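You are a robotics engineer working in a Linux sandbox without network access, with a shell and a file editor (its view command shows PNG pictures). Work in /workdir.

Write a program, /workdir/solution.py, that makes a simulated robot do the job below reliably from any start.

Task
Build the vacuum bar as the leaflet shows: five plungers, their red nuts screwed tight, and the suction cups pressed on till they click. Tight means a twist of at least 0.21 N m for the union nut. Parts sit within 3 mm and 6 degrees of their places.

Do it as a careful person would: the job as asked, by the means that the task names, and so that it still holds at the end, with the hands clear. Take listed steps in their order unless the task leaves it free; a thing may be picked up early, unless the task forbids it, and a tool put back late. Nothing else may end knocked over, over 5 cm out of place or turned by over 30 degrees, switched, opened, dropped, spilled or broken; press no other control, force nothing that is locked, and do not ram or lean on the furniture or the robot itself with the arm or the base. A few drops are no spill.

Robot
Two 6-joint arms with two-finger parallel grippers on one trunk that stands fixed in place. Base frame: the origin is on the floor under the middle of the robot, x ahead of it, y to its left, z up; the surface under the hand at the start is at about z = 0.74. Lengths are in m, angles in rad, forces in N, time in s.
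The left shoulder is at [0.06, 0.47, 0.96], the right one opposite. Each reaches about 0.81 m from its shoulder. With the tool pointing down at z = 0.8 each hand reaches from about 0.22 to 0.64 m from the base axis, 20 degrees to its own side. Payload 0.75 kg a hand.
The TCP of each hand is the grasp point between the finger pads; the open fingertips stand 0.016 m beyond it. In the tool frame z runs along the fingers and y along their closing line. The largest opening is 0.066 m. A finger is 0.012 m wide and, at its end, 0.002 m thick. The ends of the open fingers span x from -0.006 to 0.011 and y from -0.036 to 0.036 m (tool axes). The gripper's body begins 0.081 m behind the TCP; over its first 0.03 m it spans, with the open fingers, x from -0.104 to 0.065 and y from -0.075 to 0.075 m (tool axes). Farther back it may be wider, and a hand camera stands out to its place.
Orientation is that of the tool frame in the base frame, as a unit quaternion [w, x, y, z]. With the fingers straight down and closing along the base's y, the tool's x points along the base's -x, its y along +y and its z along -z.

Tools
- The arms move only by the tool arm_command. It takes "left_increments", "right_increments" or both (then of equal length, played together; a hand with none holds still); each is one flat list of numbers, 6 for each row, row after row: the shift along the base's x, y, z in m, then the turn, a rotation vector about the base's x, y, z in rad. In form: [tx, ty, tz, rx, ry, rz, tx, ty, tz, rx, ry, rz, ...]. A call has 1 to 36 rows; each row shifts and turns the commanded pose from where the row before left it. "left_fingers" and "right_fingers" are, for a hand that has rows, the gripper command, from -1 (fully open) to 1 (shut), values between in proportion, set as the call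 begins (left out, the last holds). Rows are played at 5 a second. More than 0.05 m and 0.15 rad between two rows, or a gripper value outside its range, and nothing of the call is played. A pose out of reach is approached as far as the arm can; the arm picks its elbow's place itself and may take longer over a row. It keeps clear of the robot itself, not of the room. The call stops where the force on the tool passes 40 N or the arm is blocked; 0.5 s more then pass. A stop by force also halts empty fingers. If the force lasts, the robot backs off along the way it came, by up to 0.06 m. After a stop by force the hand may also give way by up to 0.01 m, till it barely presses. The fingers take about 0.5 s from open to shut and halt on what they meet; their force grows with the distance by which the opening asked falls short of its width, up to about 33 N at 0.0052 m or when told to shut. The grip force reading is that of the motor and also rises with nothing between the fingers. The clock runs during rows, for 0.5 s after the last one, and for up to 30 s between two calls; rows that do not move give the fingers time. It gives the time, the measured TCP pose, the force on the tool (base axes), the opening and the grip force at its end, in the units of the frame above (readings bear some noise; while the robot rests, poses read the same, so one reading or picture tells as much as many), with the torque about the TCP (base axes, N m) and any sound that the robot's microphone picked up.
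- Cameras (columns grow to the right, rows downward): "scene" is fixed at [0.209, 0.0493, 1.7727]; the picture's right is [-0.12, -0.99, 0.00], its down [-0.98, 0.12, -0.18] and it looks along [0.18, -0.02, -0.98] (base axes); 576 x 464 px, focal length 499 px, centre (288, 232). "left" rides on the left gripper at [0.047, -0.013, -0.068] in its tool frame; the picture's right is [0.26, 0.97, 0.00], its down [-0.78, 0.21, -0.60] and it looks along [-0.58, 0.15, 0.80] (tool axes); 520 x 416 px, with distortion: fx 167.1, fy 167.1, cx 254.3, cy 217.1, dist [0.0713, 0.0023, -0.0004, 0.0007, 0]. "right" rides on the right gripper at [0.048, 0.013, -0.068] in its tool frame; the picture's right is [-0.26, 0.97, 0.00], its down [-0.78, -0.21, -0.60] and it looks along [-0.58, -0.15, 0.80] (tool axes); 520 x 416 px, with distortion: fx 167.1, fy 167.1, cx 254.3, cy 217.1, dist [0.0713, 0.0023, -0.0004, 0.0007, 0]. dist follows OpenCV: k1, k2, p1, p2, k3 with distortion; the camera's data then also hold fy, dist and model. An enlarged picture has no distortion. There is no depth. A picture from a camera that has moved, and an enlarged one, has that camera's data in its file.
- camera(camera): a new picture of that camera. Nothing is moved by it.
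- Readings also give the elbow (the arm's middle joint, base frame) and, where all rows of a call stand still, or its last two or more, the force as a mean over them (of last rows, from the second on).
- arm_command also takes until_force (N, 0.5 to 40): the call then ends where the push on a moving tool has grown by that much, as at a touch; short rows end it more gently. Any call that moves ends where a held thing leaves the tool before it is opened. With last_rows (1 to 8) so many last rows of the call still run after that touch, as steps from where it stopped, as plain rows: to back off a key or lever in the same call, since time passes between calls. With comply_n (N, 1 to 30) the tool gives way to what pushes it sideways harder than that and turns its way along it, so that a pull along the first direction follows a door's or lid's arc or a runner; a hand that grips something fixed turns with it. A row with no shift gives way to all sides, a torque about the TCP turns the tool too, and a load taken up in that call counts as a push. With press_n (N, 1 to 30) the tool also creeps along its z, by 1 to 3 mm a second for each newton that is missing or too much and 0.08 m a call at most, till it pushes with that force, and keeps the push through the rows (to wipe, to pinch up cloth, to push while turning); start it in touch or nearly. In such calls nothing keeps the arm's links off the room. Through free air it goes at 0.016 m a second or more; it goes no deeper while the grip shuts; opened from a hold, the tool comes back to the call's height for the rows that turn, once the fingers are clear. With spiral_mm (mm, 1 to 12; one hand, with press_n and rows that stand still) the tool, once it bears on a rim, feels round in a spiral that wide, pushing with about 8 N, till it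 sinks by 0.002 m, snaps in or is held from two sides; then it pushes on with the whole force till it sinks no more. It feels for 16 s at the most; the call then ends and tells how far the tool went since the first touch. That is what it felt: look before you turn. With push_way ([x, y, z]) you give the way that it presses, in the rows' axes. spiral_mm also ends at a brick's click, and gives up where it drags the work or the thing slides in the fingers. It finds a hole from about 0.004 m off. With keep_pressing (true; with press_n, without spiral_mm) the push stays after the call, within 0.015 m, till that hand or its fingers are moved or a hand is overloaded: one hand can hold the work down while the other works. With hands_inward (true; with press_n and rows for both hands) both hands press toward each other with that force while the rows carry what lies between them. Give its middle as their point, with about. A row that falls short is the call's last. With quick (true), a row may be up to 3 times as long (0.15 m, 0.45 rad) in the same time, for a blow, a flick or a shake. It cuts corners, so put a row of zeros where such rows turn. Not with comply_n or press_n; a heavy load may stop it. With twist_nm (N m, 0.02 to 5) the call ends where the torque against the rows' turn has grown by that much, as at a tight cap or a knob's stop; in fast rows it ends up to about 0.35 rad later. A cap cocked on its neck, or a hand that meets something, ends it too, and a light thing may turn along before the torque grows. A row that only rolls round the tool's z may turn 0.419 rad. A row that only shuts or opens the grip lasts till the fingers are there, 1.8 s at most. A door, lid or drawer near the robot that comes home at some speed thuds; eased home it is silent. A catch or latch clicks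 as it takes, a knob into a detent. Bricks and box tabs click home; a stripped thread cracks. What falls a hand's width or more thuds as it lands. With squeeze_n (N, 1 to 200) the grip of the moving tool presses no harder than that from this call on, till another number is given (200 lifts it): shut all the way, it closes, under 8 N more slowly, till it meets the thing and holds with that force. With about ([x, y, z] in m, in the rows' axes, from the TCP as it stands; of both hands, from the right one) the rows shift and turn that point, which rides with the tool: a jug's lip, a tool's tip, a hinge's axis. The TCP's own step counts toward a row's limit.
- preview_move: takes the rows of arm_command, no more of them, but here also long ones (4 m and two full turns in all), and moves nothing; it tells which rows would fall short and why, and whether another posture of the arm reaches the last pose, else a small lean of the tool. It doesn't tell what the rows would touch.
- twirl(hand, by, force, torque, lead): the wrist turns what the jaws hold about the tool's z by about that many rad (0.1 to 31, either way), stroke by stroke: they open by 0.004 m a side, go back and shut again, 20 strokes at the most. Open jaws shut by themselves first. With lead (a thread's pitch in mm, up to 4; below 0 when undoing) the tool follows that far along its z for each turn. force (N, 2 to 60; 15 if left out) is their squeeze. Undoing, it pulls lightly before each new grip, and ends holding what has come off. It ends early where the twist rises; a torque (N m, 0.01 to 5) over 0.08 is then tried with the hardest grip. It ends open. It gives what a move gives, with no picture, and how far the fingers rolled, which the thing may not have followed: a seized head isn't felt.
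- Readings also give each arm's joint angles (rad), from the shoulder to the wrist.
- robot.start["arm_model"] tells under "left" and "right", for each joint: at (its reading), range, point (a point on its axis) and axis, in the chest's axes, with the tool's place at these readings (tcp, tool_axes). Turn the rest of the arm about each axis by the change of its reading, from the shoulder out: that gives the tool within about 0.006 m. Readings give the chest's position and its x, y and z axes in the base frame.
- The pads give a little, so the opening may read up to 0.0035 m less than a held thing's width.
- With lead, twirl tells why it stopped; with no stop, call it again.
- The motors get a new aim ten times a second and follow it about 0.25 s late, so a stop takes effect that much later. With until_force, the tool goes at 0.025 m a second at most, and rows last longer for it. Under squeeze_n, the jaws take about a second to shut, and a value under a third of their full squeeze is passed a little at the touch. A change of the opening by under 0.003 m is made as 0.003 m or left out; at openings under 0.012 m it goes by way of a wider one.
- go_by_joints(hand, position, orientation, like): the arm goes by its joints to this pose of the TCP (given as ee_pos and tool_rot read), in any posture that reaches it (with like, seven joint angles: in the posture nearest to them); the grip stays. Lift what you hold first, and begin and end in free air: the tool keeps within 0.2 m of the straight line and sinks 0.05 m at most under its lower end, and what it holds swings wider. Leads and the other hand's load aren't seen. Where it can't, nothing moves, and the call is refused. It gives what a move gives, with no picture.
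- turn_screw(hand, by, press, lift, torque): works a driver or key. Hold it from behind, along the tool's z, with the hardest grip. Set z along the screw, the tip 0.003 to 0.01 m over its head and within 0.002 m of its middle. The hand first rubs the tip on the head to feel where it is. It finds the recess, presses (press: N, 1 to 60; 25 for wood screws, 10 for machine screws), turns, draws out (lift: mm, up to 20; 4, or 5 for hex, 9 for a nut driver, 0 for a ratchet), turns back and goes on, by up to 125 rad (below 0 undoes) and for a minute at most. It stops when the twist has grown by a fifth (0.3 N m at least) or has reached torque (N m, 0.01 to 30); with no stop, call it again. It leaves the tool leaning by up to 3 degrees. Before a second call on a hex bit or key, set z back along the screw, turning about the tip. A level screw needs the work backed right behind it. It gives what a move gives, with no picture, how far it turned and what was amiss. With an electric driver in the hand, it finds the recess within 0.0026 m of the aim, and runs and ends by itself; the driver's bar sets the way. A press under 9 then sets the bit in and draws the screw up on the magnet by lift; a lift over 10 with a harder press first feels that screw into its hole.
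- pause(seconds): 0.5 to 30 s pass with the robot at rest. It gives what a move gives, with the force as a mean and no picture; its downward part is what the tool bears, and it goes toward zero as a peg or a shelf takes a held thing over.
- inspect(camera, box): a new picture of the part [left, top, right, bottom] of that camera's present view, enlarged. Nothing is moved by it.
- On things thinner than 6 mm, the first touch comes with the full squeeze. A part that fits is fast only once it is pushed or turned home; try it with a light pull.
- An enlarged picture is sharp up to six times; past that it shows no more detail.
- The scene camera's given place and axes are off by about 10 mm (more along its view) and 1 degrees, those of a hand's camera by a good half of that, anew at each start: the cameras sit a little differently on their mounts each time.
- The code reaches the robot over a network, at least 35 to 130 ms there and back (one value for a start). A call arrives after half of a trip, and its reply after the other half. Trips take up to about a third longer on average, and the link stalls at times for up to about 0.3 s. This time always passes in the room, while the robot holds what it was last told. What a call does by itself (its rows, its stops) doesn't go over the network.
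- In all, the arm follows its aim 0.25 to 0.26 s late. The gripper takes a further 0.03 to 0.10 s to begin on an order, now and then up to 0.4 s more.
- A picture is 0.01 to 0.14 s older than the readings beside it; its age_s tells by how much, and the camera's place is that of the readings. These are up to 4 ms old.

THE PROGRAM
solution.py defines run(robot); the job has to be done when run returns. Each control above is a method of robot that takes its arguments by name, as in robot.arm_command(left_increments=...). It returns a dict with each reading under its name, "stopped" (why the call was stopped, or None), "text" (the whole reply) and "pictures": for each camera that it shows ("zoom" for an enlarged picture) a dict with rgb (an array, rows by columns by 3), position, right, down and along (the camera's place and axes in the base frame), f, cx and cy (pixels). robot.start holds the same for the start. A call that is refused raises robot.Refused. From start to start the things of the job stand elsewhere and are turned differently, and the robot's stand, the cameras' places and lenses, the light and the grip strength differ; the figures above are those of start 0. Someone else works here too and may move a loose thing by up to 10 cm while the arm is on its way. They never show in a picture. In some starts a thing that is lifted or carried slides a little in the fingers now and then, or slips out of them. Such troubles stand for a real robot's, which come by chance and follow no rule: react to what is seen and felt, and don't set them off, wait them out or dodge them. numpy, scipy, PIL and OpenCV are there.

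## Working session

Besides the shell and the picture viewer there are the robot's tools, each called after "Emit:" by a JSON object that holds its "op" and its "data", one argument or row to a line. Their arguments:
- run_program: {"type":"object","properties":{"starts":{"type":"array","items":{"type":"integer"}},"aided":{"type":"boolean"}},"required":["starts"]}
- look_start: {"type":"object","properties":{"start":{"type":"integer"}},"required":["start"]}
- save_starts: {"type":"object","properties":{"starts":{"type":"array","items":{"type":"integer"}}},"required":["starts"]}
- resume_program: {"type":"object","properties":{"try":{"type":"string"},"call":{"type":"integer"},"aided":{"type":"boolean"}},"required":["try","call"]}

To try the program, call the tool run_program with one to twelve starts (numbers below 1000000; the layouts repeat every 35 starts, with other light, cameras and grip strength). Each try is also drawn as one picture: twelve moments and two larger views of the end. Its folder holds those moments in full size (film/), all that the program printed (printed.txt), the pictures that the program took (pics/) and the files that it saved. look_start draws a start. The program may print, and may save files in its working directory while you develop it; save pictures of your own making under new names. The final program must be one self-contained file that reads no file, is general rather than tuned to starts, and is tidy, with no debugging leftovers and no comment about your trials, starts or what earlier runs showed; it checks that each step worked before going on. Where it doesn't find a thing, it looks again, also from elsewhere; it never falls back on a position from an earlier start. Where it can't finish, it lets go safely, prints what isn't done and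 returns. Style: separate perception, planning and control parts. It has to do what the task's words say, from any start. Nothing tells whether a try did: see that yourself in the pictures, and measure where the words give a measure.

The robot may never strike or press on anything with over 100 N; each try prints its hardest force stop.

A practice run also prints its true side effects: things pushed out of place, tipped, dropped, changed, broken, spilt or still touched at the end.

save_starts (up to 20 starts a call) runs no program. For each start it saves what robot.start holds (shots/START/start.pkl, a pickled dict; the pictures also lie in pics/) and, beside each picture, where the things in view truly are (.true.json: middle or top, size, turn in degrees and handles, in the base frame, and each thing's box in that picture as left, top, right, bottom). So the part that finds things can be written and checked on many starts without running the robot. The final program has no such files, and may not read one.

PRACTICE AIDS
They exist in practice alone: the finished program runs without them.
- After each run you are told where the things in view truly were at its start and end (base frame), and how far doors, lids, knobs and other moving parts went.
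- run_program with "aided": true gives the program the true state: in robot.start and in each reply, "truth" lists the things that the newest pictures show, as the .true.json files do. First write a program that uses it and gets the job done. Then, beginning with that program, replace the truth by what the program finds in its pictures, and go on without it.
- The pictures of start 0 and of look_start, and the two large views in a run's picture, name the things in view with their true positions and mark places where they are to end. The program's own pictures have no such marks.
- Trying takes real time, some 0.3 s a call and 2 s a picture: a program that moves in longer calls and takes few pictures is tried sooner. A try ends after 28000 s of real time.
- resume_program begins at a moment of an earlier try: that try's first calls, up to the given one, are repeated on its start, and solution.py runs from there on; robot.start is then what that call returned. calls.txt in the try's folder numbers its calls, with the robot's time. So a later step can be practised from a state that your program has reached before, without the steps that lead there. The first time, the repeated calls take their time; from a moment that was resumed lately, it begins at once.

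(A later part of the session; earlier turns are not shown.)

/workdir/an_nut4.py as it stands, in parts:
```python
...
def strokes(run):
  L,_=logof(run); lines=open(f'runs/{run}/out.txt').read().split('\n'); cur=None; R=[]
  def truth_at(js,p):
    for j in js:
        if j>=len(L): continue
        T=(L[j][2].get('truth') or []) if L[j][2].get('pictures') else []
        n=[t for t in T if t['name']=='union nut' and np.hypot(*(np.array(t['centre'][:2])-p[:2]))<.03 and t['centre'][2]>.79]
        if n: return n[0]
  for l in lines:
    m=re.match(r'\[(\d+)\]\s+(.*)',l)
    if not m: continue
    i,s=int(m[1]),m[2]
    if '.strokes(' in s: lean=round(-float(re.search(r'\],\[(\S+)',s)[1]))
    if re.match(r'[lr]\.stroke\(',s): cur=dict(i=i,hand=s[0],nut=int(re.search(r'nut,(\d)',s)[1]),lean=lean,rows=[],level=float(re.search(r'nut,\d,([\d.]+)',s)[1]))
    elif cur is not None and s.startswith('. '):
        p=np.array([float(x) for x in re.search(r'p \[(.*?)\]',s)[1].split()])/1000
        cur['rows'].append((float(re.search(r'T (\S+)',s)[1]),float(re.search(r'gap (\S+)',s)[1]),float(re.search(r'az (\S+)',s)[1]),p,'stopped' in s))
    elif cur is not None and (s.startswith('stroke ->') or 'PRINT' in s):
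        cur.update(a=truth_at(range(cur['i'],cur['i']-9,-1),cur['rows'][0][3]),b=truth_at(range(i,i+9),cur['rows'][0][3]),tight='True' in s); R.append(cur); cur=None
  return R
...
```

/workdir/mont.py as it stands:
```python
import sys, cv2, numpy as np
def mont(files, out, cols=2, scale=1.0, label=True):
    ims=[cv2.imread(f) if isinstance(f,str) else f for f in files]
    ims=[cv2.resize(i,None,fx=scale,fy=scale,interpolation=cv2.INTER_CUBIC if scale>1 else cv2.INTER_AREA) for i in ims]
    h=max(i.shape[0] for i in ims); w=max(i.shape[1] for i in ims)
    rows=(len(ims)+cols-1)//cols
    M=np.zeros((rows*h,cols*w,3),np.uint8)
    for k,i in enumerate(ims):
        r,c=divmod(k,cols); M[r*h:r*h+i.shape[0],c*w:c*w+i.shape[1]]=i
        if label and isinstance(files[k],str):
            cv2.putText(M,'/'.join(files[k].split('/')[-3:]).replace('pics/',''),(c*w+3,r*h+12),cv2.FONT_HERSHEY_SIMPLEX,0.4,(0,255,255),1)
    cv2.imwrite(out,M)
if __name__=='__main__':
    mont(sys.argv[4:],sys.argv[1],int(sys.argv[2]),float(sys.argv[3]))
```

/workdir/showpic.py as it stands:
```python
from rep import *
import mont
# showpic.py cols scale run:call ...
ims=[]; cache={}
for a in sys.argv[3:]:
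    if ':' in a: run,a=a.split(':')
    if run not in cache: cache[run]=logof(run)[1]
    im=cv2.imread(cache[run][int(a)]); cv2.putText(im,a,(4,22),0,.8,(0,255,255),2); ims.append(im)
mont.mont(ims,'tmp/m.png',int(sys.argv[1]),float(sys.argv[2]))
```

```bash
cd /workdir && python3 showpic.py 3 0.8 019_start15:1023 1028 1032; ls runs/019_start15/fit_1028*; ./lg 019_start15 1005 1021 150
```

```text
runs/019_start15/fit_1028_0535.jpg
runs/019_start15/fit_1028_0536.jpg
runs/019_start15/fit_1028_0537.jpg
[1005] r.sight_held(.,(Stack(3,2))) -> True pinch [0.3 -0.1 -1.4] axis [35.2 0.4] sq 0.00 tilt [-0.8 -1.0] 0.75/0.79
[1005] sight Stack(3,2) True 0.61/1.00 rel [0.1 0.1 -83.6] chg [-0.7 0.1 0.1]
[1006] . r t1327 n2 p [447.3 88.5 863.1] e [-1.6 0.2 -1.4] az 145 F [-5.5 -7.4 1.0] T -0.06 gap 26.8 
[1007] r.sight_held(.,(Stack(3,2))) -> True pinch [0.3 -0.1 -1.4] axis [35.4 0.4] sq 0.00 tilt [0.0 0.1] 0.75/0.79
[1007] sight Stack(3,2) True 0.65/0.83 rel [0.9 0.7 -74.5] chg [0.4 0.3 0.8]
[1007] line_up -> True 
[1007] r.lower_cup(Fit(cup,3,51.5),.)
[1008] . r t1330 n6 p [450.0 90.4 858.9] e [1.2 -0.9 3.9] az 145 F [-2.6 -2.6 4.4] T 0.02 gap 26.8 
[1009] . r t1331 n2 p [449.6 91.0 859.2] az 145 F [-6.8 -7.9 3.4] T 0.05 gap 26.5 squeeze_n=200
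[1009] r.stand_cup(Stack(3,2))
[1010] r.sight_held(.,(Stack(3,2))) -> True pinch [0.4 -0.2 -2.5] axis [40.2 1.0] sq 0.00 tilt [2.0 3.9] 0.70/0.78
[1010] sight Stack(3,2) True 0.63/0.83 rel [-1.4 -2.2 -71.2] chg [0.1 -0.1 0.2]
[1010] r.cup_on_tip(Stack(3,2),0.0587) -> False aside [0.1 -0.3 59.1]
[1010] stand_cup -> False 
[1011] . r t1333 n1 p [449.8 91.4 862.8] e [0.5 -0.1 3.8] az 145 F [-6.3 -7.7 -1.0] T 0.12 gap 26.5 
[1012] . r t1334 n3 p [450.7 92.0 864.0] az 145 F [3.0 4.5 -0.2] T -0.06 gap 26.8 squeeze_n=12
[1012] lower_cup -> False 
[1012] r.line_up(Stack(3,2),.)
[1013] . r t1335 n2 p [451.5 92.8 878.4] e [3.4 -0.8 5.6] az 145 F [10.8 14.0 -1.4] T 0.07 gap 26.8 
[1014] r.sight_held(.,(Stack(3,2))) -> False pinch [0.4 -0.2 -2.5] axis [40.2 1.0] sq 0.00 tilt [-0.2 -0.3] 0.42/0.73
[1014] sight Stack(3,2) True 0.59/1.00 rel [-3.3 -4.7 -90.6] chg [0.2 -0.8 0.1]
[1015] . r t1339 n3 p [449.3 90.8 863.0] e [1.0 0.3 -0.8] az 145 F [1.4 2.3 2.5] T -0.07 gap 26.8 
[1016] r.sight_held(.,(Stack(3,2))) -> True pinch [0.6 -0.2 -3.0] axis [43.1 1.3] sq 0.00 tilt [1.2 2.2] 0.55/0.77
[1016] sight Stack(3,2) True 0.63/0.88 rel [-1.0 -2.1 -74.5] chg [0.1 0.5 0.8]
[1016] line_up -> True 
[1016] r.lower_cup(Fit(cup,3,51.5),.)
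[1017] . r t1345 n7 p [451.2 93.2 856.9] e [3.1 0.0 2.6] az 145 F [0.0 1.3 4.9] T 0.03 gap 26.5 
[1018] . r t1346 n2 p [451.2 93.2 856.9] az 145 F [0.3 2.4 4.8] T 0.11 gap 26.0 squeeze_n=200
[1018] r.stand_cup(Stack(3,2))
[1019] r.sight_held(.,(Stack(3,2))) -> False pinch [0.6 -0.2 -3.0] axis [43.1 1.3] sq 0.00 tilt [-0.6 -0.6] 0.42/0.72
[1019] sight Stack(3,2) True 0.65/0.85 rel [-3.5 -4.5 -69.1] chg [-0.5 0.3 0.0]
[1019] r.cup_on_tip(Stack(3,2),0.0587) -> False aside [2.4 2.4 56.7]
[1019] stand_cup -> False 
[1020] . r t1350 n1 p [450.9 93.0 857.4] e [-0.3 0.5 0.6] az 145 F [2.7 4.2 1.2] T 0.05 gap 26.0 
[1021] . r t1351 n3 p [450.9 93.2 857.5] az 145 F [3.2 5.3 1.9] T 0.14 gap 26.5 squeeze_n=12
[1021] lower_cup -> False 
[1021] r.line_up(Stack(3,2),.)
```

```bash
cd /workdir && python3 mont.py tmp/m1.png 4 1.0 runs/019_start15/fit_1007_*.jpg runs/019_start15/fit_1010_*.jpg runs/019_start15/fit_1014_*.jpg runs/019_start15/fit_1028_*.jpg; grep -H "sight .* False" runs/019_start*/out.txt | sed 's#runs/019_start##; s#/out.txt##; s/  */ /g' | awk '{printf "%s %s %s | ", $1,$3,$5} END {print ""}' | fold -w 200;  grep -H "sight_held.*False" runs/019_start*/out.txt | sed 's#runs/019_start##; s#/out.txt##; s/  */ /g' | awk '{printf "%s %s | ", $1,$NF} END {print ""}' | fold -w 200
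```

```text
11:[336] Part(nut) 0.02/0.97 | 13:[525] Stack(3,1) 0.35/0.91 | 13:[529] Stack(3,1) 0.34/0.96 | 13:[553] Stack(3,1) 0.34/0.95 | 13:[1002] Part(cup) 0.04/1.00 | 16:[600] Stack(4,1) 0.36/0.91 | 6:[338] S
tack(2,1) 0.33/0.55 | 6:[340] Stack(2,1) 0.36/0.48 | 6:[493] Stack(3,1) 0.37/0.58 | 6:[495] Stack(3,1) 0.36/0.56 | 6:[643] Part(cup) 0.01/0.95 | 7:[257] Part(nut) 0.02/0.95 | 8:[816] Stack(4,2) 0.48/0
.12 | 8:[820] Stack(4,2) 0.53/0.11 | 
10:[869] 0.43/0.76 | 13:[862] 0.39/0.76 | 13:[865] 0.40/0.73 | 15:[961] 0.45/0.63 | 15:[965] 0.38/0.78 | 15:[968] 0.41/0.76 | 15:[1014] 0.42/0.73 | 15:[1019] 0.42/0.72 | 15:[1023] 0.43/0.75 | 15:[1025
] 0.40/0.86 | 15:[1028] 0.37/0.71 | 15:[1032] 0.37/0.76 | 15:[1034] 0.37/0.74 | 15:[1037] 0.42/0.75 | 2:[1162] 0.45/0.80 | 6:[808] 0.35/0.76 | 6:[810] 0.37/0.78 | 6:[812] 0.32/0.77 | 6:[815] 0.38/0.77
 | 6:[991] 0.39/0.67 | 7:[654] 0.38/0.74 | 8:[794] 0.35/0.64 | 
```

View /workdir/tmp/m1.png

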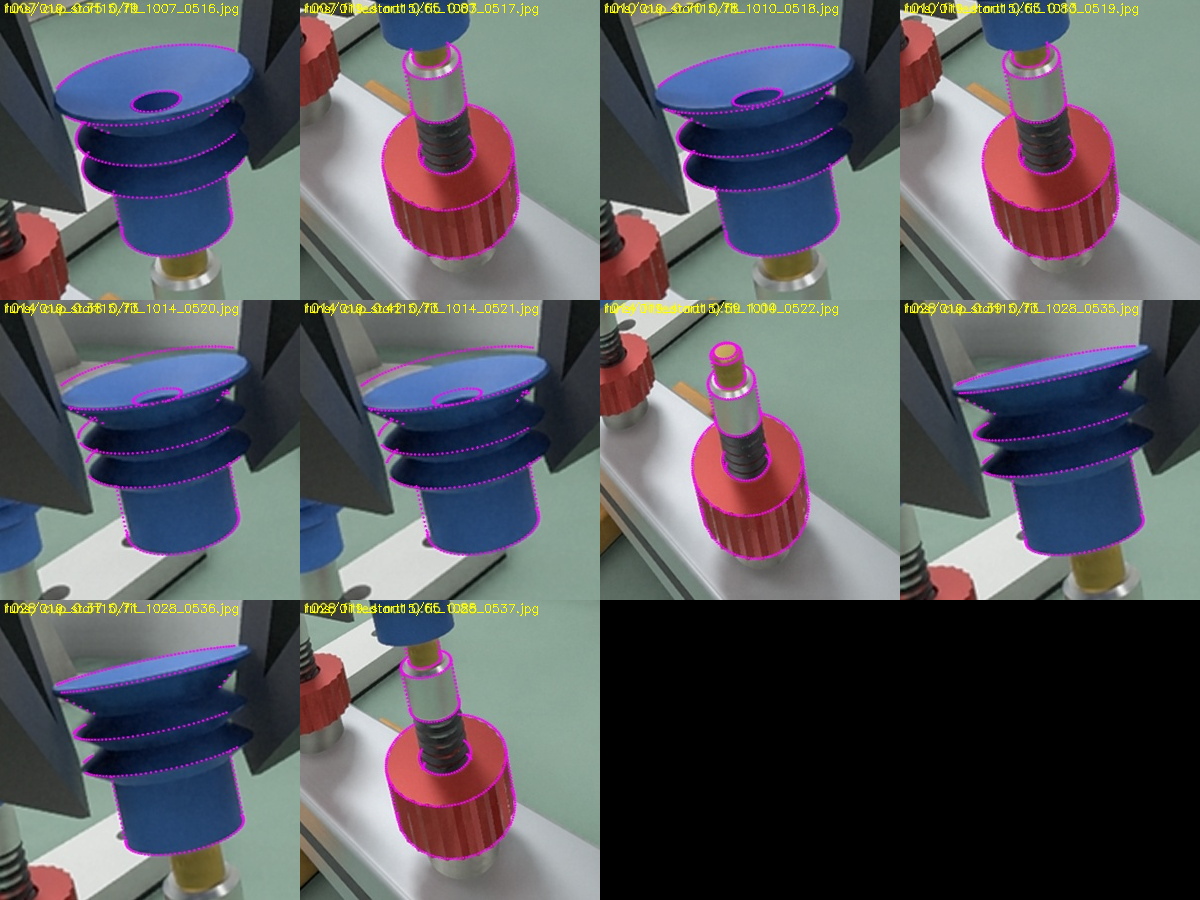

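```bash
cd /workdir && grep -n "tighten\|strokes" runs/019_start15/out.txt | cut -c1-170 | head -20; ./lg 019_start15 505 545 135
```

```text
296:[229]  .strokes(Fit(nut,2,15.7)) -> (left,Body(nut,[4.9 0.0 18.1],[-19.6 -0.0 -53.8]),[2.007, -0.524]) 
297:[229] l.tighten(Fit(nut,2,15.7),Body(nut,[4.9 0.0 18.1],[-19.6 -0.0 -53.8]),[2.007, -0.524])
431:[332]  .strokes(Fit(nut,1,16.7)) -> (right,Body(nut,[0.8 0.0 18.5],[-0.0 -0.0 -57.3]),[5.411, -0.436]) 
432:[332] r.tighten(Fit(nut,1,16.7),Body(nut,[0.8 0.0 18.5],[-0.0 -0.0 -57.3]),[5.411, -0.436])
585:[459]  .strokes(Fit(nut,4,15.3)) -> (left,Body(nut,[0.8 0.0 18.5],[-0.0 -0.0 -57.3]),[3.84, -1.92]) 
586:[459] l.tighten(Fit(nut,4,15.3),Body(nut,[0.8 0.0 18.5],[-0.0 -0.0 -57.3]),[3.84, -1.92])
749:[603]  .strokes(Fit(nut,4,12.9)) -> (left,Body(nut,[0.8 0.0 18.5],[-0.0 -0.0 -57.3]),[3.84, -1.92]) 
750:[603] l.tighten(Fit(nut,4,12.9),Body(nut,[0.8 0.0 18.5],[-0.0 -0.0 -57.3]),[3.84, -1.92])
823:[656]  .strokes(Fit(nut,0,15.1)) -> (right,Body(nut,[0.8 0.0 18.5],[-0.0 -0.0 -57.3]),[5.323, -0.524]) 
824:[656] r.tighten(Fit(nut,0,15.1),Body(nut,[0.8 0.0 18.5],[-0.0 -0.0 -57.3]),[5.323, -0.524])
916:[726]  .strokes(Fit(nut,3,15.8)) -> (left,Body(nut,[0.8 0.0 18.5],[-0.0 -0.0 -57.3]),[3.752, -2.007]) 
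917:[726] l.tighten(Fit(nut,3,15.8),Body(nut,[0.8 0.0 18.5],[-0.0 -0.0 -57.3]),[3.752, -2.007])
[505] . l t672 n1 p [459.8 158.7 813.8] az 2 F [1.0 -1.0 -1.1] T 0.06 gap 28.1 
[506] . l t673 n1 p [461.2 158.6 813.8] az -15 F [-0.3 -0.3 -1.2] T 0.02 gap 28.1 
[507] . l t674 n1 p [462.7 157.6 813.8] az -32 F [4.1 -3.8 -0.7] T -0.01 gap 28.1 
[508] . l t674 n1 p [463.2 157.3 813.8] az -50 F [3.0 -2.8 -1.1] T 0.01 gap 28.1 
[509] . l t675 n1 p [463.8 156.9 813.8] az -67 F [2.2 -2.7 -0.7] T 0.02 gap 28.1 
[510] . l t676 n1 p [463.3 156.8 812.2] az -84 F [5.0 -4.7 -1.6] T 0.03 gap 28.1 
[511] . l t677 n1 p [463.6 155.8 812.2] az -101 F [3.0 -3.2 -0.9] T -0.02 gap 28.1 
[512] . l t677 n1 p [463.4 155.6 812.7] az -109 F [-1.1 1.0 -1.7] T 0.04 gap 28.1 
[512] stroke -> False 
[513] . l t678 n1 p [462.5 155.1 812.7] e [-0.4 -1.0 -0.0] az -109 F [0.7 -0.8 -2.4] T 0.03 gap 28.1 
[514] . l t680 n3 p [462.8 155.5 812.7] az -109 F [1.3 -0.3 -2.5] T 0.04 gap 42.9 
[515] l.sight_top(Stack(4,2),0.021) -> True Fit(nut,4,16.5) tilt 0.0 0.62/1.00 0.65/0.56 0.62/1.00 bar [453.1 16.0 87.4]
[516] . l t683 n14 p [463.4 153.1 814.3] az -140 F [3.8 -4.6 -0.7] T 0.05 gap 42.9 
[517] l.sight_top(Stack(4,2),0.021) -> True Fit(nut,4,16.5) tilt 0.0 0.60/1.00 0.63/0.55 0.60/1.00 bar [453.2 16.1 87.4]
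[518] . l t685 n1 p [461.0 155.4 813.2] e [-0.2 0.8 2.2] az -140 F [1.9 -0.3 1.6] T -0.01 gap 42.9 
[519] . l t686 n3 p [460.7 155.2 811.9] az -140 F [-2.8 2.7 4.1] T -0.06 gap 28.9 squeeze_n=200
[519] l.stroke(Fit(nut,4,16.5),5.76,True)
[520] . l t687 n1 p [460.6 155.3 812.2] e [-0.1 -0.0 0.3] az -140 F [-3.9 3.4 -5.0] T -0.03 gap 28.9 
[521] . l t688 n1 p [460.7 154.8 812.7] az -157 F [1.1 -0.5 -0.6] T -0.03 gap 28.9 
[522] . l t689 n1 p [459.9 154.7 813.7] az -174 F [-2.9 2.0 -1.7] T 0.00 gap 28.1 
[523] . l t690 n1 p [459.9 155.0 813.7] az 169 F [1.1 -0.9 -1.0] T 0.00 gap 28.1 
[524] . l t690 n1 p [459.2 154.7 813.7] az 152 F [2.2 -1.1 -1.3] T 0.07 gap 28.1 
[525] . l t691 n1 p [458.1 155.6 815.1] az 135 F [0.4 -0.4 -0.6] T -0.04 gap 28.1 
[526] . l t692 n1 p [457.3 155.2 815.1] az 118 F [-3.1 3.3 -0.2] T 0.02 gap 28.1 
[527] . l t693 n1 p [457.7 155.3 815.1] az 101 F [4.7 -3.6 -0.5] T 0.05 gap 28.1 
[528] . l t693 n1 p [457.7 156.9 815.1] az 84 F [1.1 0.1 0.3] T 0.05 gap 28.1 
[529] . l t694 n1 p [457.2 158.4 815.1] az 67 F [-3.2 1.6 -1.3] T 0.00 gap 28.1 
[530] . l t695 n1 p [457.1 158.5 815.1] az 49 F [0.8 -0.5 -0.2] T -0.04 gap 28.1 
[531] . l t696 n1 p [458.2 159.2 815.6] az 32 F [-4.1 3.3 -0.1] T -0.02 gap 28.1 
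[532] . l t697 n1 p [459.4 159.1 815.6] az 15 F [1.0 -0.2 -0.5] T 0.04 gap 28.1 
[533] . l t698 n1 p [459.9 158.5 815.1] az -2 F [5.1 -4.6 0.0] T 0.05 gap 28.1 
[534] . l t698 n1 p [459.8 158.5 814.8] az -20 F [0.8 0.0 0.0] T -0.04 gap 27.8 
[535] . l t699 n1 p [461.4 157.9 814.8] az -37 F [2.1 -2.2 -0.5] T 0.04 gap 27.8 
[536] . l t700 n1 p [462.2 157.7 814.8] az -54 F [-1.0 0.7 -0.3] T -0.03 gap 27.8 
[537] . l t701 n1 p [462.5 156.6 813.7] az -71 F [5.9 -4.0 -0.7] T 0.04 gap 27.8 
[538] . l t702 n1 p [461.6 156.2 812.9] az -88 F [2.1 -0.8 -3.7] T 0.08 gap 27.8 
[539] . l t702 n1 p [461.6 155.5 812.9] az -105 F [1.3 -1.5 -2.5] T 0.05 gap 27.8 
[540] . l t703 n1 p [461.3 155.0 812.9] az -109 F [0.6 -0.8 -1.7] T -0.00 gap 27.8 
[540] stroke -> False 
[541] . l t704 n1 p [461.3 155.0 812.9] e [0.0 0.0 0.0] az -109 F [-3.7 3.7 -4.2] T 0.02 gap 27.8 
[542] . l t705 n3 p [461.8 155.6 812.9] az -109 F [0.9 0.5 -2.4] T 0.04 gap 43.9 
[543] l.sight_top(Stack(4,2),0.021) -> True Fit(nut,4,15.6) tilt 0.0 0.64/1.00 0.67/0.55 0.64/1.00 bar [452.2 16.1 87.6]
[544] . l t709 n15 p [460.7 152.6 813.2] az -140 F [6.8 -4.9 -0.7] T 0.01 gap 43.9 
[545] l.sight_top(Stack(4,2),0.021) -> True Fit(nut,4,15.7) tilt 0.0 0.63/1.00 0.62/0.55 0.63/1.00 bar [452.2 16.5 87.6]
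```

```bash
cd /workdir && cat an_nut4.py; cat tmp/t17.py; cat tmp/t18.py; cat src/g_arm.py
```

```text
# per nut: each stroke's true rotation, level, T/gap profile
from rep import *
import re
def strokes(run):
  L,_=logof(run); lines=open(f'runs/{run}/out.txt').read().split('\n'); cur=None; R=[]
  def truth_at(js,p):
    for j in js:
        if j>=len(L): continue
        T=(L[j][2].get('truth') or []) if L[j][2].get('pictures') else []
        n=[t for t in T if t['name']=='union nut' and np.hypot(*(np.array(t['centre'][:2])-p[:2]))<.03 and t['centre'][2]>.79]
        if n: return n[0]
  for l in lines:
    m=re.match(r'\[(\d+)\]\s+(.*)',l)
    if not m: continue
    i,s=int(m[1]),m[2]
    if '.strokes(' in s: lean=round(-float(re.search(r'\],\[(\S+)',s)[1]))
    if re.match(r'[lr]\.stroke\(',s): cur=dict(i=i,hand=s[0],nut=int(re.search(r'nut,(\d)',s)[1]),lean=lean,rows=[],level=float(re.search(r'nut,\d,([\d.]+)',s)[1]))
    elif cur is not None and s.startswith('. '):
        p=np.array([float(x) for x in re.search(r'p \[(.*?)\]',s)[1].split()])/1000
        cur['rows'].append((float(re.search(r'T (\S+)',s)[1]),float(re.search(r'gap (\S+)',s)[1]),float(re.search(r'az (\S+)',s)[1]),p,'stopped' in s))
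    elif cur is not None and (s.startswith('stroke ->') or 'PRINT' in s):
        cur.update(a=truth_at(range(cur['i'],cur['i']-9,-1),cur['rows'][0][3]),b=truth_at(range(i,i+9),cur['rows'][0][3]),tight='True' in s); R.append(cur); cur=None
  return R
if __name__=='__main__':
  for c in strokes(sys.argv[1]):
    if c['nut']==int(sys.argv[2]):
        a,b=c['a'],c['b']; az=np.unwrap(np.radians([r[2] for r in c['rows']]))
        print(c['i'],c['hand'],c['lean'],'L',c['level'],'true',a and b and ((a['yaw']-b['yaw'])%360,b['centre'][2],b['tilt']),' '.join('%d:%.1f%s'%(r[0]*100,r[1]-20,'!'*r[4]) for r in c['rows']),c['tight'])
from an_nut4 import *
import collections
for run in sorted(os.listdir('runs')):
    if not run.startswith(sys.argv[1]): continue
    S=strokes(run); L,_=logof(run)
    bars=[(i,np.array(t['centre'][:2])*1000) for i,(n,k,r) in enumerate(L) if r.get('pictures') for t in r.get('truth') or [] if t['name']=='vacuum bar']
    at=lambda i: min(bars,key=lambda b:abs(b[0]-i))[1]
    acc=collections.defaultdict(lambda:[0,np.zeros(2)])
    for c in S:
        if c['a'] and c['b']:
            k=('T' if c['lean'] else 'U')+('f' if len(c['rows'])<3 else 's'); acc[k][0]+=1; acc[k][1]+=np.subtract(c['b']['centre'],c['a']['centre'])[:2]*1000
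    print(run[9:],'before',at(S[0]['i'])-bars[0][1],'nuts',at(S[-1]['i']+12)-at(S[0]['i']),'cups',bars[-1][1]-at(S[-1]['i']+12),{k:(v[0],v[1].round().astype(int).tolist()) for k,v in sorted(acc.items())})
from an_nut4 import *
G=source('src')
for run,nut in (a.split(':') for a in sys.argv[1:]):
    L,_=logof(run)
    for c in strokes(run):
        if c['nut']!=int(nut) or c['lean']: continue
        h={'l':'left','r':'right'}[c['hand']]; i=c['i']
        P=[np.array(L[j][2][h+'_ee_pos'])*1000 for j in range(i-4,i+len(c['rows'])+4) if L[j][0]=='arm_command']
        n0=sum(L[j][0]=='arm_command' for j in range(i-4,i+1))-1
        print(i,h[0],'az0 %.0f'%c['rows'][0][2],'nut',(np.subtract(c['b']['centre'],c['a']['centre'])[:2]*1000).round(),' '.join(('|' if k==n0 else '')+'%.1f,%.1f'%tuple((p-P[n0])[:2]) for k,p in enumerate(P) if len(P)<10 or k<=n0+1 or k%3==0 or k>len(P)-4))
# ======================================================================
# Estimation: the arms and the world
# ======================================================================

class Arm:
    """The kinematics of one arm. The left arm's angles are mirrored, so both share the formulas."""
    JOINTS = [0, 1, 3, 4, 5, 6]
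    STIFFNESS = np.array([60, 300, 230, 105, 40, 10])  # N m / rad
    USUAL = np.array([-0.6, 0.2, 1.5, 0, 1.2, 0])  # the middle of the postures that it works in

    def __init__(self, start, name):
        model = start["arm_model"][name]
        _, shoulder, elbow, _, wrist, _ = np.array(model["point"])[self.JOINTS]
        self.shoulder = shoulder + start["chest position"]
        self.upper, self.fore = length(elbow - shoulder), length(wrist - elbow)
        self.hand = length(model["tcp"] - wrist)
        self.bend = np.arctan2(np.dot(cross(UP, elbow - shoulder), model["axis"][1]),
                               elbow[2] - shoulder[2]) - model["at"][1]
        self.side = 1 if name == "left" else -1
        self.mirror = np.array([-self.side, 1, 1, -self.side, 1, -self.side])
        self.limits = np.array(model["range"])[self.JOINTS]
        self.reach = self.upper + self.fore - 14 * MM  # of the wrist, with the elbow still bent
        tool = Pose(np.add(model["tcp"], start["chest position"]),
                    Rotation.from_matrix(np.transpose(model["tool_axes"])).as_matrix())
        self.wide_view = View(start["pictures"][name])
        self.mount = tool.inverse() @ self.wide_view.read_pose

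    def chain(self, angles):
        """The tool's pose, and a point on each joint's axis with that axis."""
        swing = about_z(angles[0])
        elbow = self.shoulder + self.upper * swing @ about_y(angles[1] + self.bend)[:, 2]
        forearm = swing @ about_y(angles[1] + angles[2]) @ about_z(angles[3])
        wrist = elbow + self.fore * forearm[:, 2]
        tool = forearm @ about_y(angles[4]) @ about_z(angles[5])
        points = np.array([self.shoulder, self.shoulder, elbow, wrist, wrist, wrist])
        axes = np.array([UP, swing[:, 1], swing[:, 1], forearm[:, 2], forearm[:, 1], tool[:, 2]])
        return Pose(wrist + self.hand * tool[:, 2], tool), points, axes

    def pose(self, angles):
        return self.chain(angles)[0]

    def stretch(self, pose):
        """From the shoulder to the wrist."""
        return pose.p - self.hand * pose.R[..., 2] - self.shoulder

    def angles(self, pose):
        """Joint angles for a pose or an array of poses; for one out of reach, those of the stretched arm."""
        x, y, z = np.moveaxis(self.stretch(pose), -1, 0)
        span = np.clip(np.sqrt(x * x + y * y + z * z), 0.05, self.upper + self.fore - 1e-4)
        at_shoulder = np.arccos((span ** 2 + self.upper ** 2 - self.fore ** 2) / (2 * span * self.upper))
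        at_wrist = np.arccos((span ** 2 + self.fore ** 2 - self.upper ** 2) / (2 * span * self.fore))
        swing, slope = np.arctan2(y, x), np.arctan2(np.hypot(x, y), z)
        lift = slope - at_shoulder - self.bend
        hand = np.swapaxes(about_z(swing) @ about_y(slope + at_wrist), -1, -2) @ pose.R
        return np.stack([swing, lift, slope + at_wrist - lift, np.arctan2(hand[..., 1, 2], hand[..., 0, 2]),
                         np.arccos(np.clip(hand[..., 2, 2], -1, 1)), np.arctan2(hand[..., 2, 1], -hand[..., 2, 0])], -1)

    def within_reach(self, pose, spare=8 * MM):
        """The pose, drawn level toward the shoulder if the arm has too little length to spare for it."""
        stretch = self.stretch(pose)
        excess = length(stretch[:2]) - np.sqrt((self.upper + self.fore - spare) ** 2 - stretch[2] ** 2)
        return pose.shifted(-unit(stretch * [1, 1, 0]) * max(excess, 0))

    def strain(self, angles, force):
        """How far the aim of each joint has to lie beyond its angle for the tool to push with a force."""
        tool, points, axes = self.chain(angles)
        return np.cross(axes, tool.p - points) @ force / self.STIFFNESS

    def load(self, angles):
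        """Roughly the torque with which the arm's weight bears on each joint."""
        tool, points, axes = self.chain(angles)
        centres = np.array([points[1:3].mean(0), points[2:4].mean(0), points[3], tool.out([-0.015, 0, -0.11])])
        weights = np.array([8, 6, 3, 7]) * (np.arange(6)[:, None] <= [1, 2, 3, 5])
        return np.einsum("jm,jmk,jk->j", weights, np.cross(UP, centres - points[:, None]), axes)

    def influences(self, angles):
        """What the error of each joint's reading grows with: a constant, the load and the angle."""
        return np.array([np.ones(6), self.load(angles), angles - self.USUAL])
```

```bash
cd /workdir && ./lg 019_start12 398 432 140; ./py tmp/t17.py 019_ 2>&1 | cut -c1-220
```

```text
[398] . l t575 n22 p [474.1 51.8 808.4] e [0.1 -1.0 0.6] az 125 F [-9.9 12.1 0.3] T 0.01 gap 43.3 
[399] l.sight_top(Stack(3,2),0.021) -> True Fit(nut,3,11.8) tilt 0.0 0.67/1.00 0.59/0.53 0.67/1.00 bar [474.4 -18.2 89.6]
[400] . l t576 n1 p [475.1 52.1 804.9] e [-0.0 0.3 -0.9] az 125 F [-10.3 13.5 1.7] T 0.03 gap 43.3 
[401] . l t578 n3 p [475.6 52.2 806.2] az 125 F [-11.0 14.6 2.0] T 0.07 gap 28.6 squeeze_n=200
[401] l.stroke(Fit(nut,3,11.8),2.793,False)
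[402] . l t578 n1 p [475.5 52.4 805.6] e [-0.2 0.0 -0.6] az 125 F [2.7 -3.6 -0.4] T -0.05 gap 28.6 
[403] . l t580 n2 p [475.9 51.9 806.5] e [0.5 -0.0 0.9] az 119 F [10.4 -14.5 -1.4] T 0.32 gap 28.6 
[404] . l t580 n2 p [476.0 52.3 805.7] e [-0.4 0.4 -0.8] az 113 F [11.3 -15.4 -2.0] T 0.40 gap 28.8 
[405] . l t582 n2 p [477.1 51.7 806.5] e [1.0 0.5 0.8] az 106 F [6.8 -10.2 -3.2] T 0.32 gap 29.0 
[406] . l t582 n2 p [479.1 52.5 804.9] e [0.4 2.3 -1.5] az 99 F [10.3 -12.4 -1.4] T 0.02 gap 29.0 
[407] . l t583 n2 p [481.2 51.1 805.4] e [1.9 1.1 0.5] az 91 F [12.4 -13.9 -4.0] T 0.06 gap 27.9 
[408] . l t584 n2 p [482.5 50.6 805.5] e [0.7 1.4 0.0] az 84 F [10.1 -12.1 -2.8] T 0.20 gap 27.9 
[409] . l t585 n2 p [484.3 50.1 805.1] e [0.9 2.0 -0.4] az 77 F [10.7 -13.9 -3.8] T 0.21 gap 27.9 
[410] . l t586 n2 p [487.0 46.8 805.7] e [3.4 1.0 0.6] az 69 F [13.3 -15.0 -5.0] T -0.03 gap 25.3 
[411] . l t587 n2 p [488.0 44.9 805.3] e [1.5 1.2 -0.4] az 61 F [10.9 -13.3 -6.0] T 0.13 gap 24.6 
[412] . l t588 n2 p [487.5 38.2 809.3] e [4.0 -2.7 4.0] az 53 F [2.2 -3.8 -0.7] T 0.05 gap 2.6 
[413] . l t589 n2 p [485.4 33.4 812.1] e [2.2 -2.1 2.8] az 44 F [-7.2 6.4 0.8] T -0.02 gap 0.0 
[414] . l t590 n2 p [482.8 30.6 813.1] e [1.2 -0.7 0.9] az 36 F [-6.2 5.7 1.9] T -0.03 gap 0.0 
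[415] . l t592 n2 p [480.0 28.4 813.6] e [1.2 -0.6 0.6] az 27 F [-1.7 1.1 -0.5] T -0.04 gap 0.0 stopped in row 2 (left hand): the held thing
[415] PRINT Going on after: the left arm stopped: stopped in row 2 (left hand): the held thing left the tool; the commanded pose is now the 
[415] l.get_clear()
[416] . l t592 n1 p [478.9 28.3 813.5] e [-0.7 -0.8 -0.1] az 27 F [3.2 -3.7 -0.4] T 0.01 gap 0.0 
[417] . l t594 n3 p [479.3 28.8 813.4] az 27 F [-2.6 3.1 -0.9] T 0.02 gap 18.0 squeeze_n=200
[418] . l t596 n7 p [478.2 29.0 895.1] e [-0.9 -0.7 -1.1] az 27 F [1.5 -1.5 -5.2] T -0.02 gap 18.0 
[418] r.get_clear()
[418] .recover() -> None 
[418] CHECKPOINT t 596 [1, 1, 2, 2, 1]
[421] l.scan() -> None nncncccc bar [468.9 -15.1 90.8] True off [1.7 0.2 0.9 -3.7 2.4 -0.5] tz 739.0
[421] .strokes(Fit(nut,3,11.8)) -> (left,Body(nut,[0.8 0.0 18.5],[-0.0 -0.0 -57.3]),[3.665, -2.094]) 
[421] l.tighten(Fit(nut,3,11.8),Body(nut,[0.8 0.0 18.5],[-0.0 -0.0 -57.3]),[3.665, -2.094])
[422] . l t604 n31 p [470.9 53.8 820.4] e [1.2 1.8 2.6] az -150 F [1.1 -1.0 2.8] T 0.04 gap 42.9 
[423] l.sight_top(Stack(3,2),0.021) -> True Fit(nut,3,12.0) tilt 0.0 0.61/1.00 0.60/0.53 0.61/1.00 bar [468.9 -15.0 90.8]
[424] . l t606 n3 p [469.1 54.7 803.8] e [-0.6 1.0 -2.1] az -150 F [4.3 -4.1 1.3] T 0.05 gap 42.9 
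[425] . l t607 n3 p [469.0 54.5 803.9] az -150 F [4.2 -3.7 3.6] T -0.02 gap 29.0 squeeze_n=200
[425] l.stroke(Fit(nut,3,12.0),5.76,True)
[426] . l t608 n1 p [467.8 54.1 804.2] e [-0.5 -1.2 0.3] az -150 F [-5.7 6.2 -5.4] T -0.05 gap 29.0 
[427] . l t608 n1 p [467.7 53.8 804.2] az -165 F [4.3 -6.1 -2.4] T 0.31 gap 27.9 
[428] . l t609 n1 p [467.6 53.8 804.2] az -168 F [2.1 -2.6 -4.0] T 0.54 gap 27.9 
[428] stroke -> True 
[429] . l t610 n1 p [466.8 54.6 803.9] e [-1.1 -0.0 -0.3] az -168 F [-11.7 13.0 -7.5] T 0.04 gap 27.9 
[430] . l t611 n3 p [467.0 53.8 805.4] az -168 F [-5.7 5.9 -0.9] T -0.01 gap 42.9 
[431] l.sight_top(Stack(3,2),0.021) -> True Fit(nut,3,12.0) tilt 0.0 0.59/1.00 0.56/0.53 0.59/1.00 bar [467.8 -14.3 90.9]
[432] . l t614 n7 p [465.0 54.3 897.5] e [0.8 -1.0 3.9] az -168 F [-12.2 11.3 -1.8] T 0.02 gap 42.9 
[432] CHECKPOINT t 614 [1, 1, 2, 2, 1]
[432] .next_move(nut,(Stack(0,1),Stack(1,1),Stack(4,1))) -> (right,0.08727,Part(nut),Fit(nut,1,12.0)) 
10 before [0. 0.] nuts [-23.  10.] cups [0. 0.] {'Tf': (15, [-10, 2]), 'Ts': (3, [-2, 0]), 'Uf': (9, [-21, 5]), 'Us': (3, [-3, 2])}
11 before [0. 0.] nuts [-17.   4.] cups [0. 0.] {'Tf': (7, [0, 0]), 'Ts': (1, [0, 0]), 'Uf': (12, [-19, 3]), 'Us': (5, [-5, 1])}
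12 before [0. 0.] nuts [-29.   2.] cups [0. 0.] {'Tf': (14, [-4, 1]), 'Ts': (3, [-9, 4]), 'Uf': (9, [-18, -1]), 'Us': (4, [-13, -2])}
13 before [0. 0.] nuts [-15.  -1.] cups [0. 0.] {'Tf': (17, [-11, -3]), 'Ts': (5, [-3, 1]), 'Uf': (9, [-7, 2]), 'Us': (3, [-4, 0])}
14 before [-1.  0.] nuts [-30.   7.] cups [0. 0.] {'Tf': (6, [-5, 0]), 'Ts': (2, [-10, 2]), 'Uf': (12, [-22, 6]), 'Us': (4, [-7, 1])}
15 before [0. 0.] nuts [-15.   1.] cups [0. 0.] {'Tf': (7, [-1, 2]), 'Ts': (1, [0, 0]), 'Uf': (15, [-10, 0]), 'Us': (9, [-15, -1])}
16 before [0. 0.] nuts [-16.   1.] cups [0. 0.] {'Tf': (14, [-5, -1]), 'Ts': (4, [-2, 0]), 'Uf': (9, [-17, 2]), 'Us': (3, [-2, 0])}
2 before [0. 0.] nuts [-21.  -6.] cups [1. 0.] {'Tf': (30, [-10, -1]), 'Ts': (6, [-1, 0]), 'Uf': (6, [-16, -4]), 'Us': (2, [-5, -1])}
5 before [0. 1.] nuts [-16.   8.] cups [-2. -3.] {'Tf': (15, [-5, 1]), 'Ts': (3, [0, 1]), 'Uf': (9, [-13, 3]), 'Us': (3, [-5, 3])}
6 before [0. 1.] nuts [-20.   5.] cups [0. 0.] {'Tf': (6, [-2, 0]), 'Ts': (2, [-6, 2]), 'Uf': (12, [-19, 3]), 'Us': (4, [-2, 0])}
7 before [0. 0.] nuts [-20.   3.] cups [0. 0.] {'Uf': (15, [-22, 1]), 'Us': (6, [-10, 1])}
8 before [0. 0.] nuts [-15.   4.] cups [1. 0.] {'Tf': (15, [-1, 0]), 'Ts': (3, [-3, 0]), 'Uf': (9, [-17, 3]), 'Us': (3, [-3, 0])}
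```

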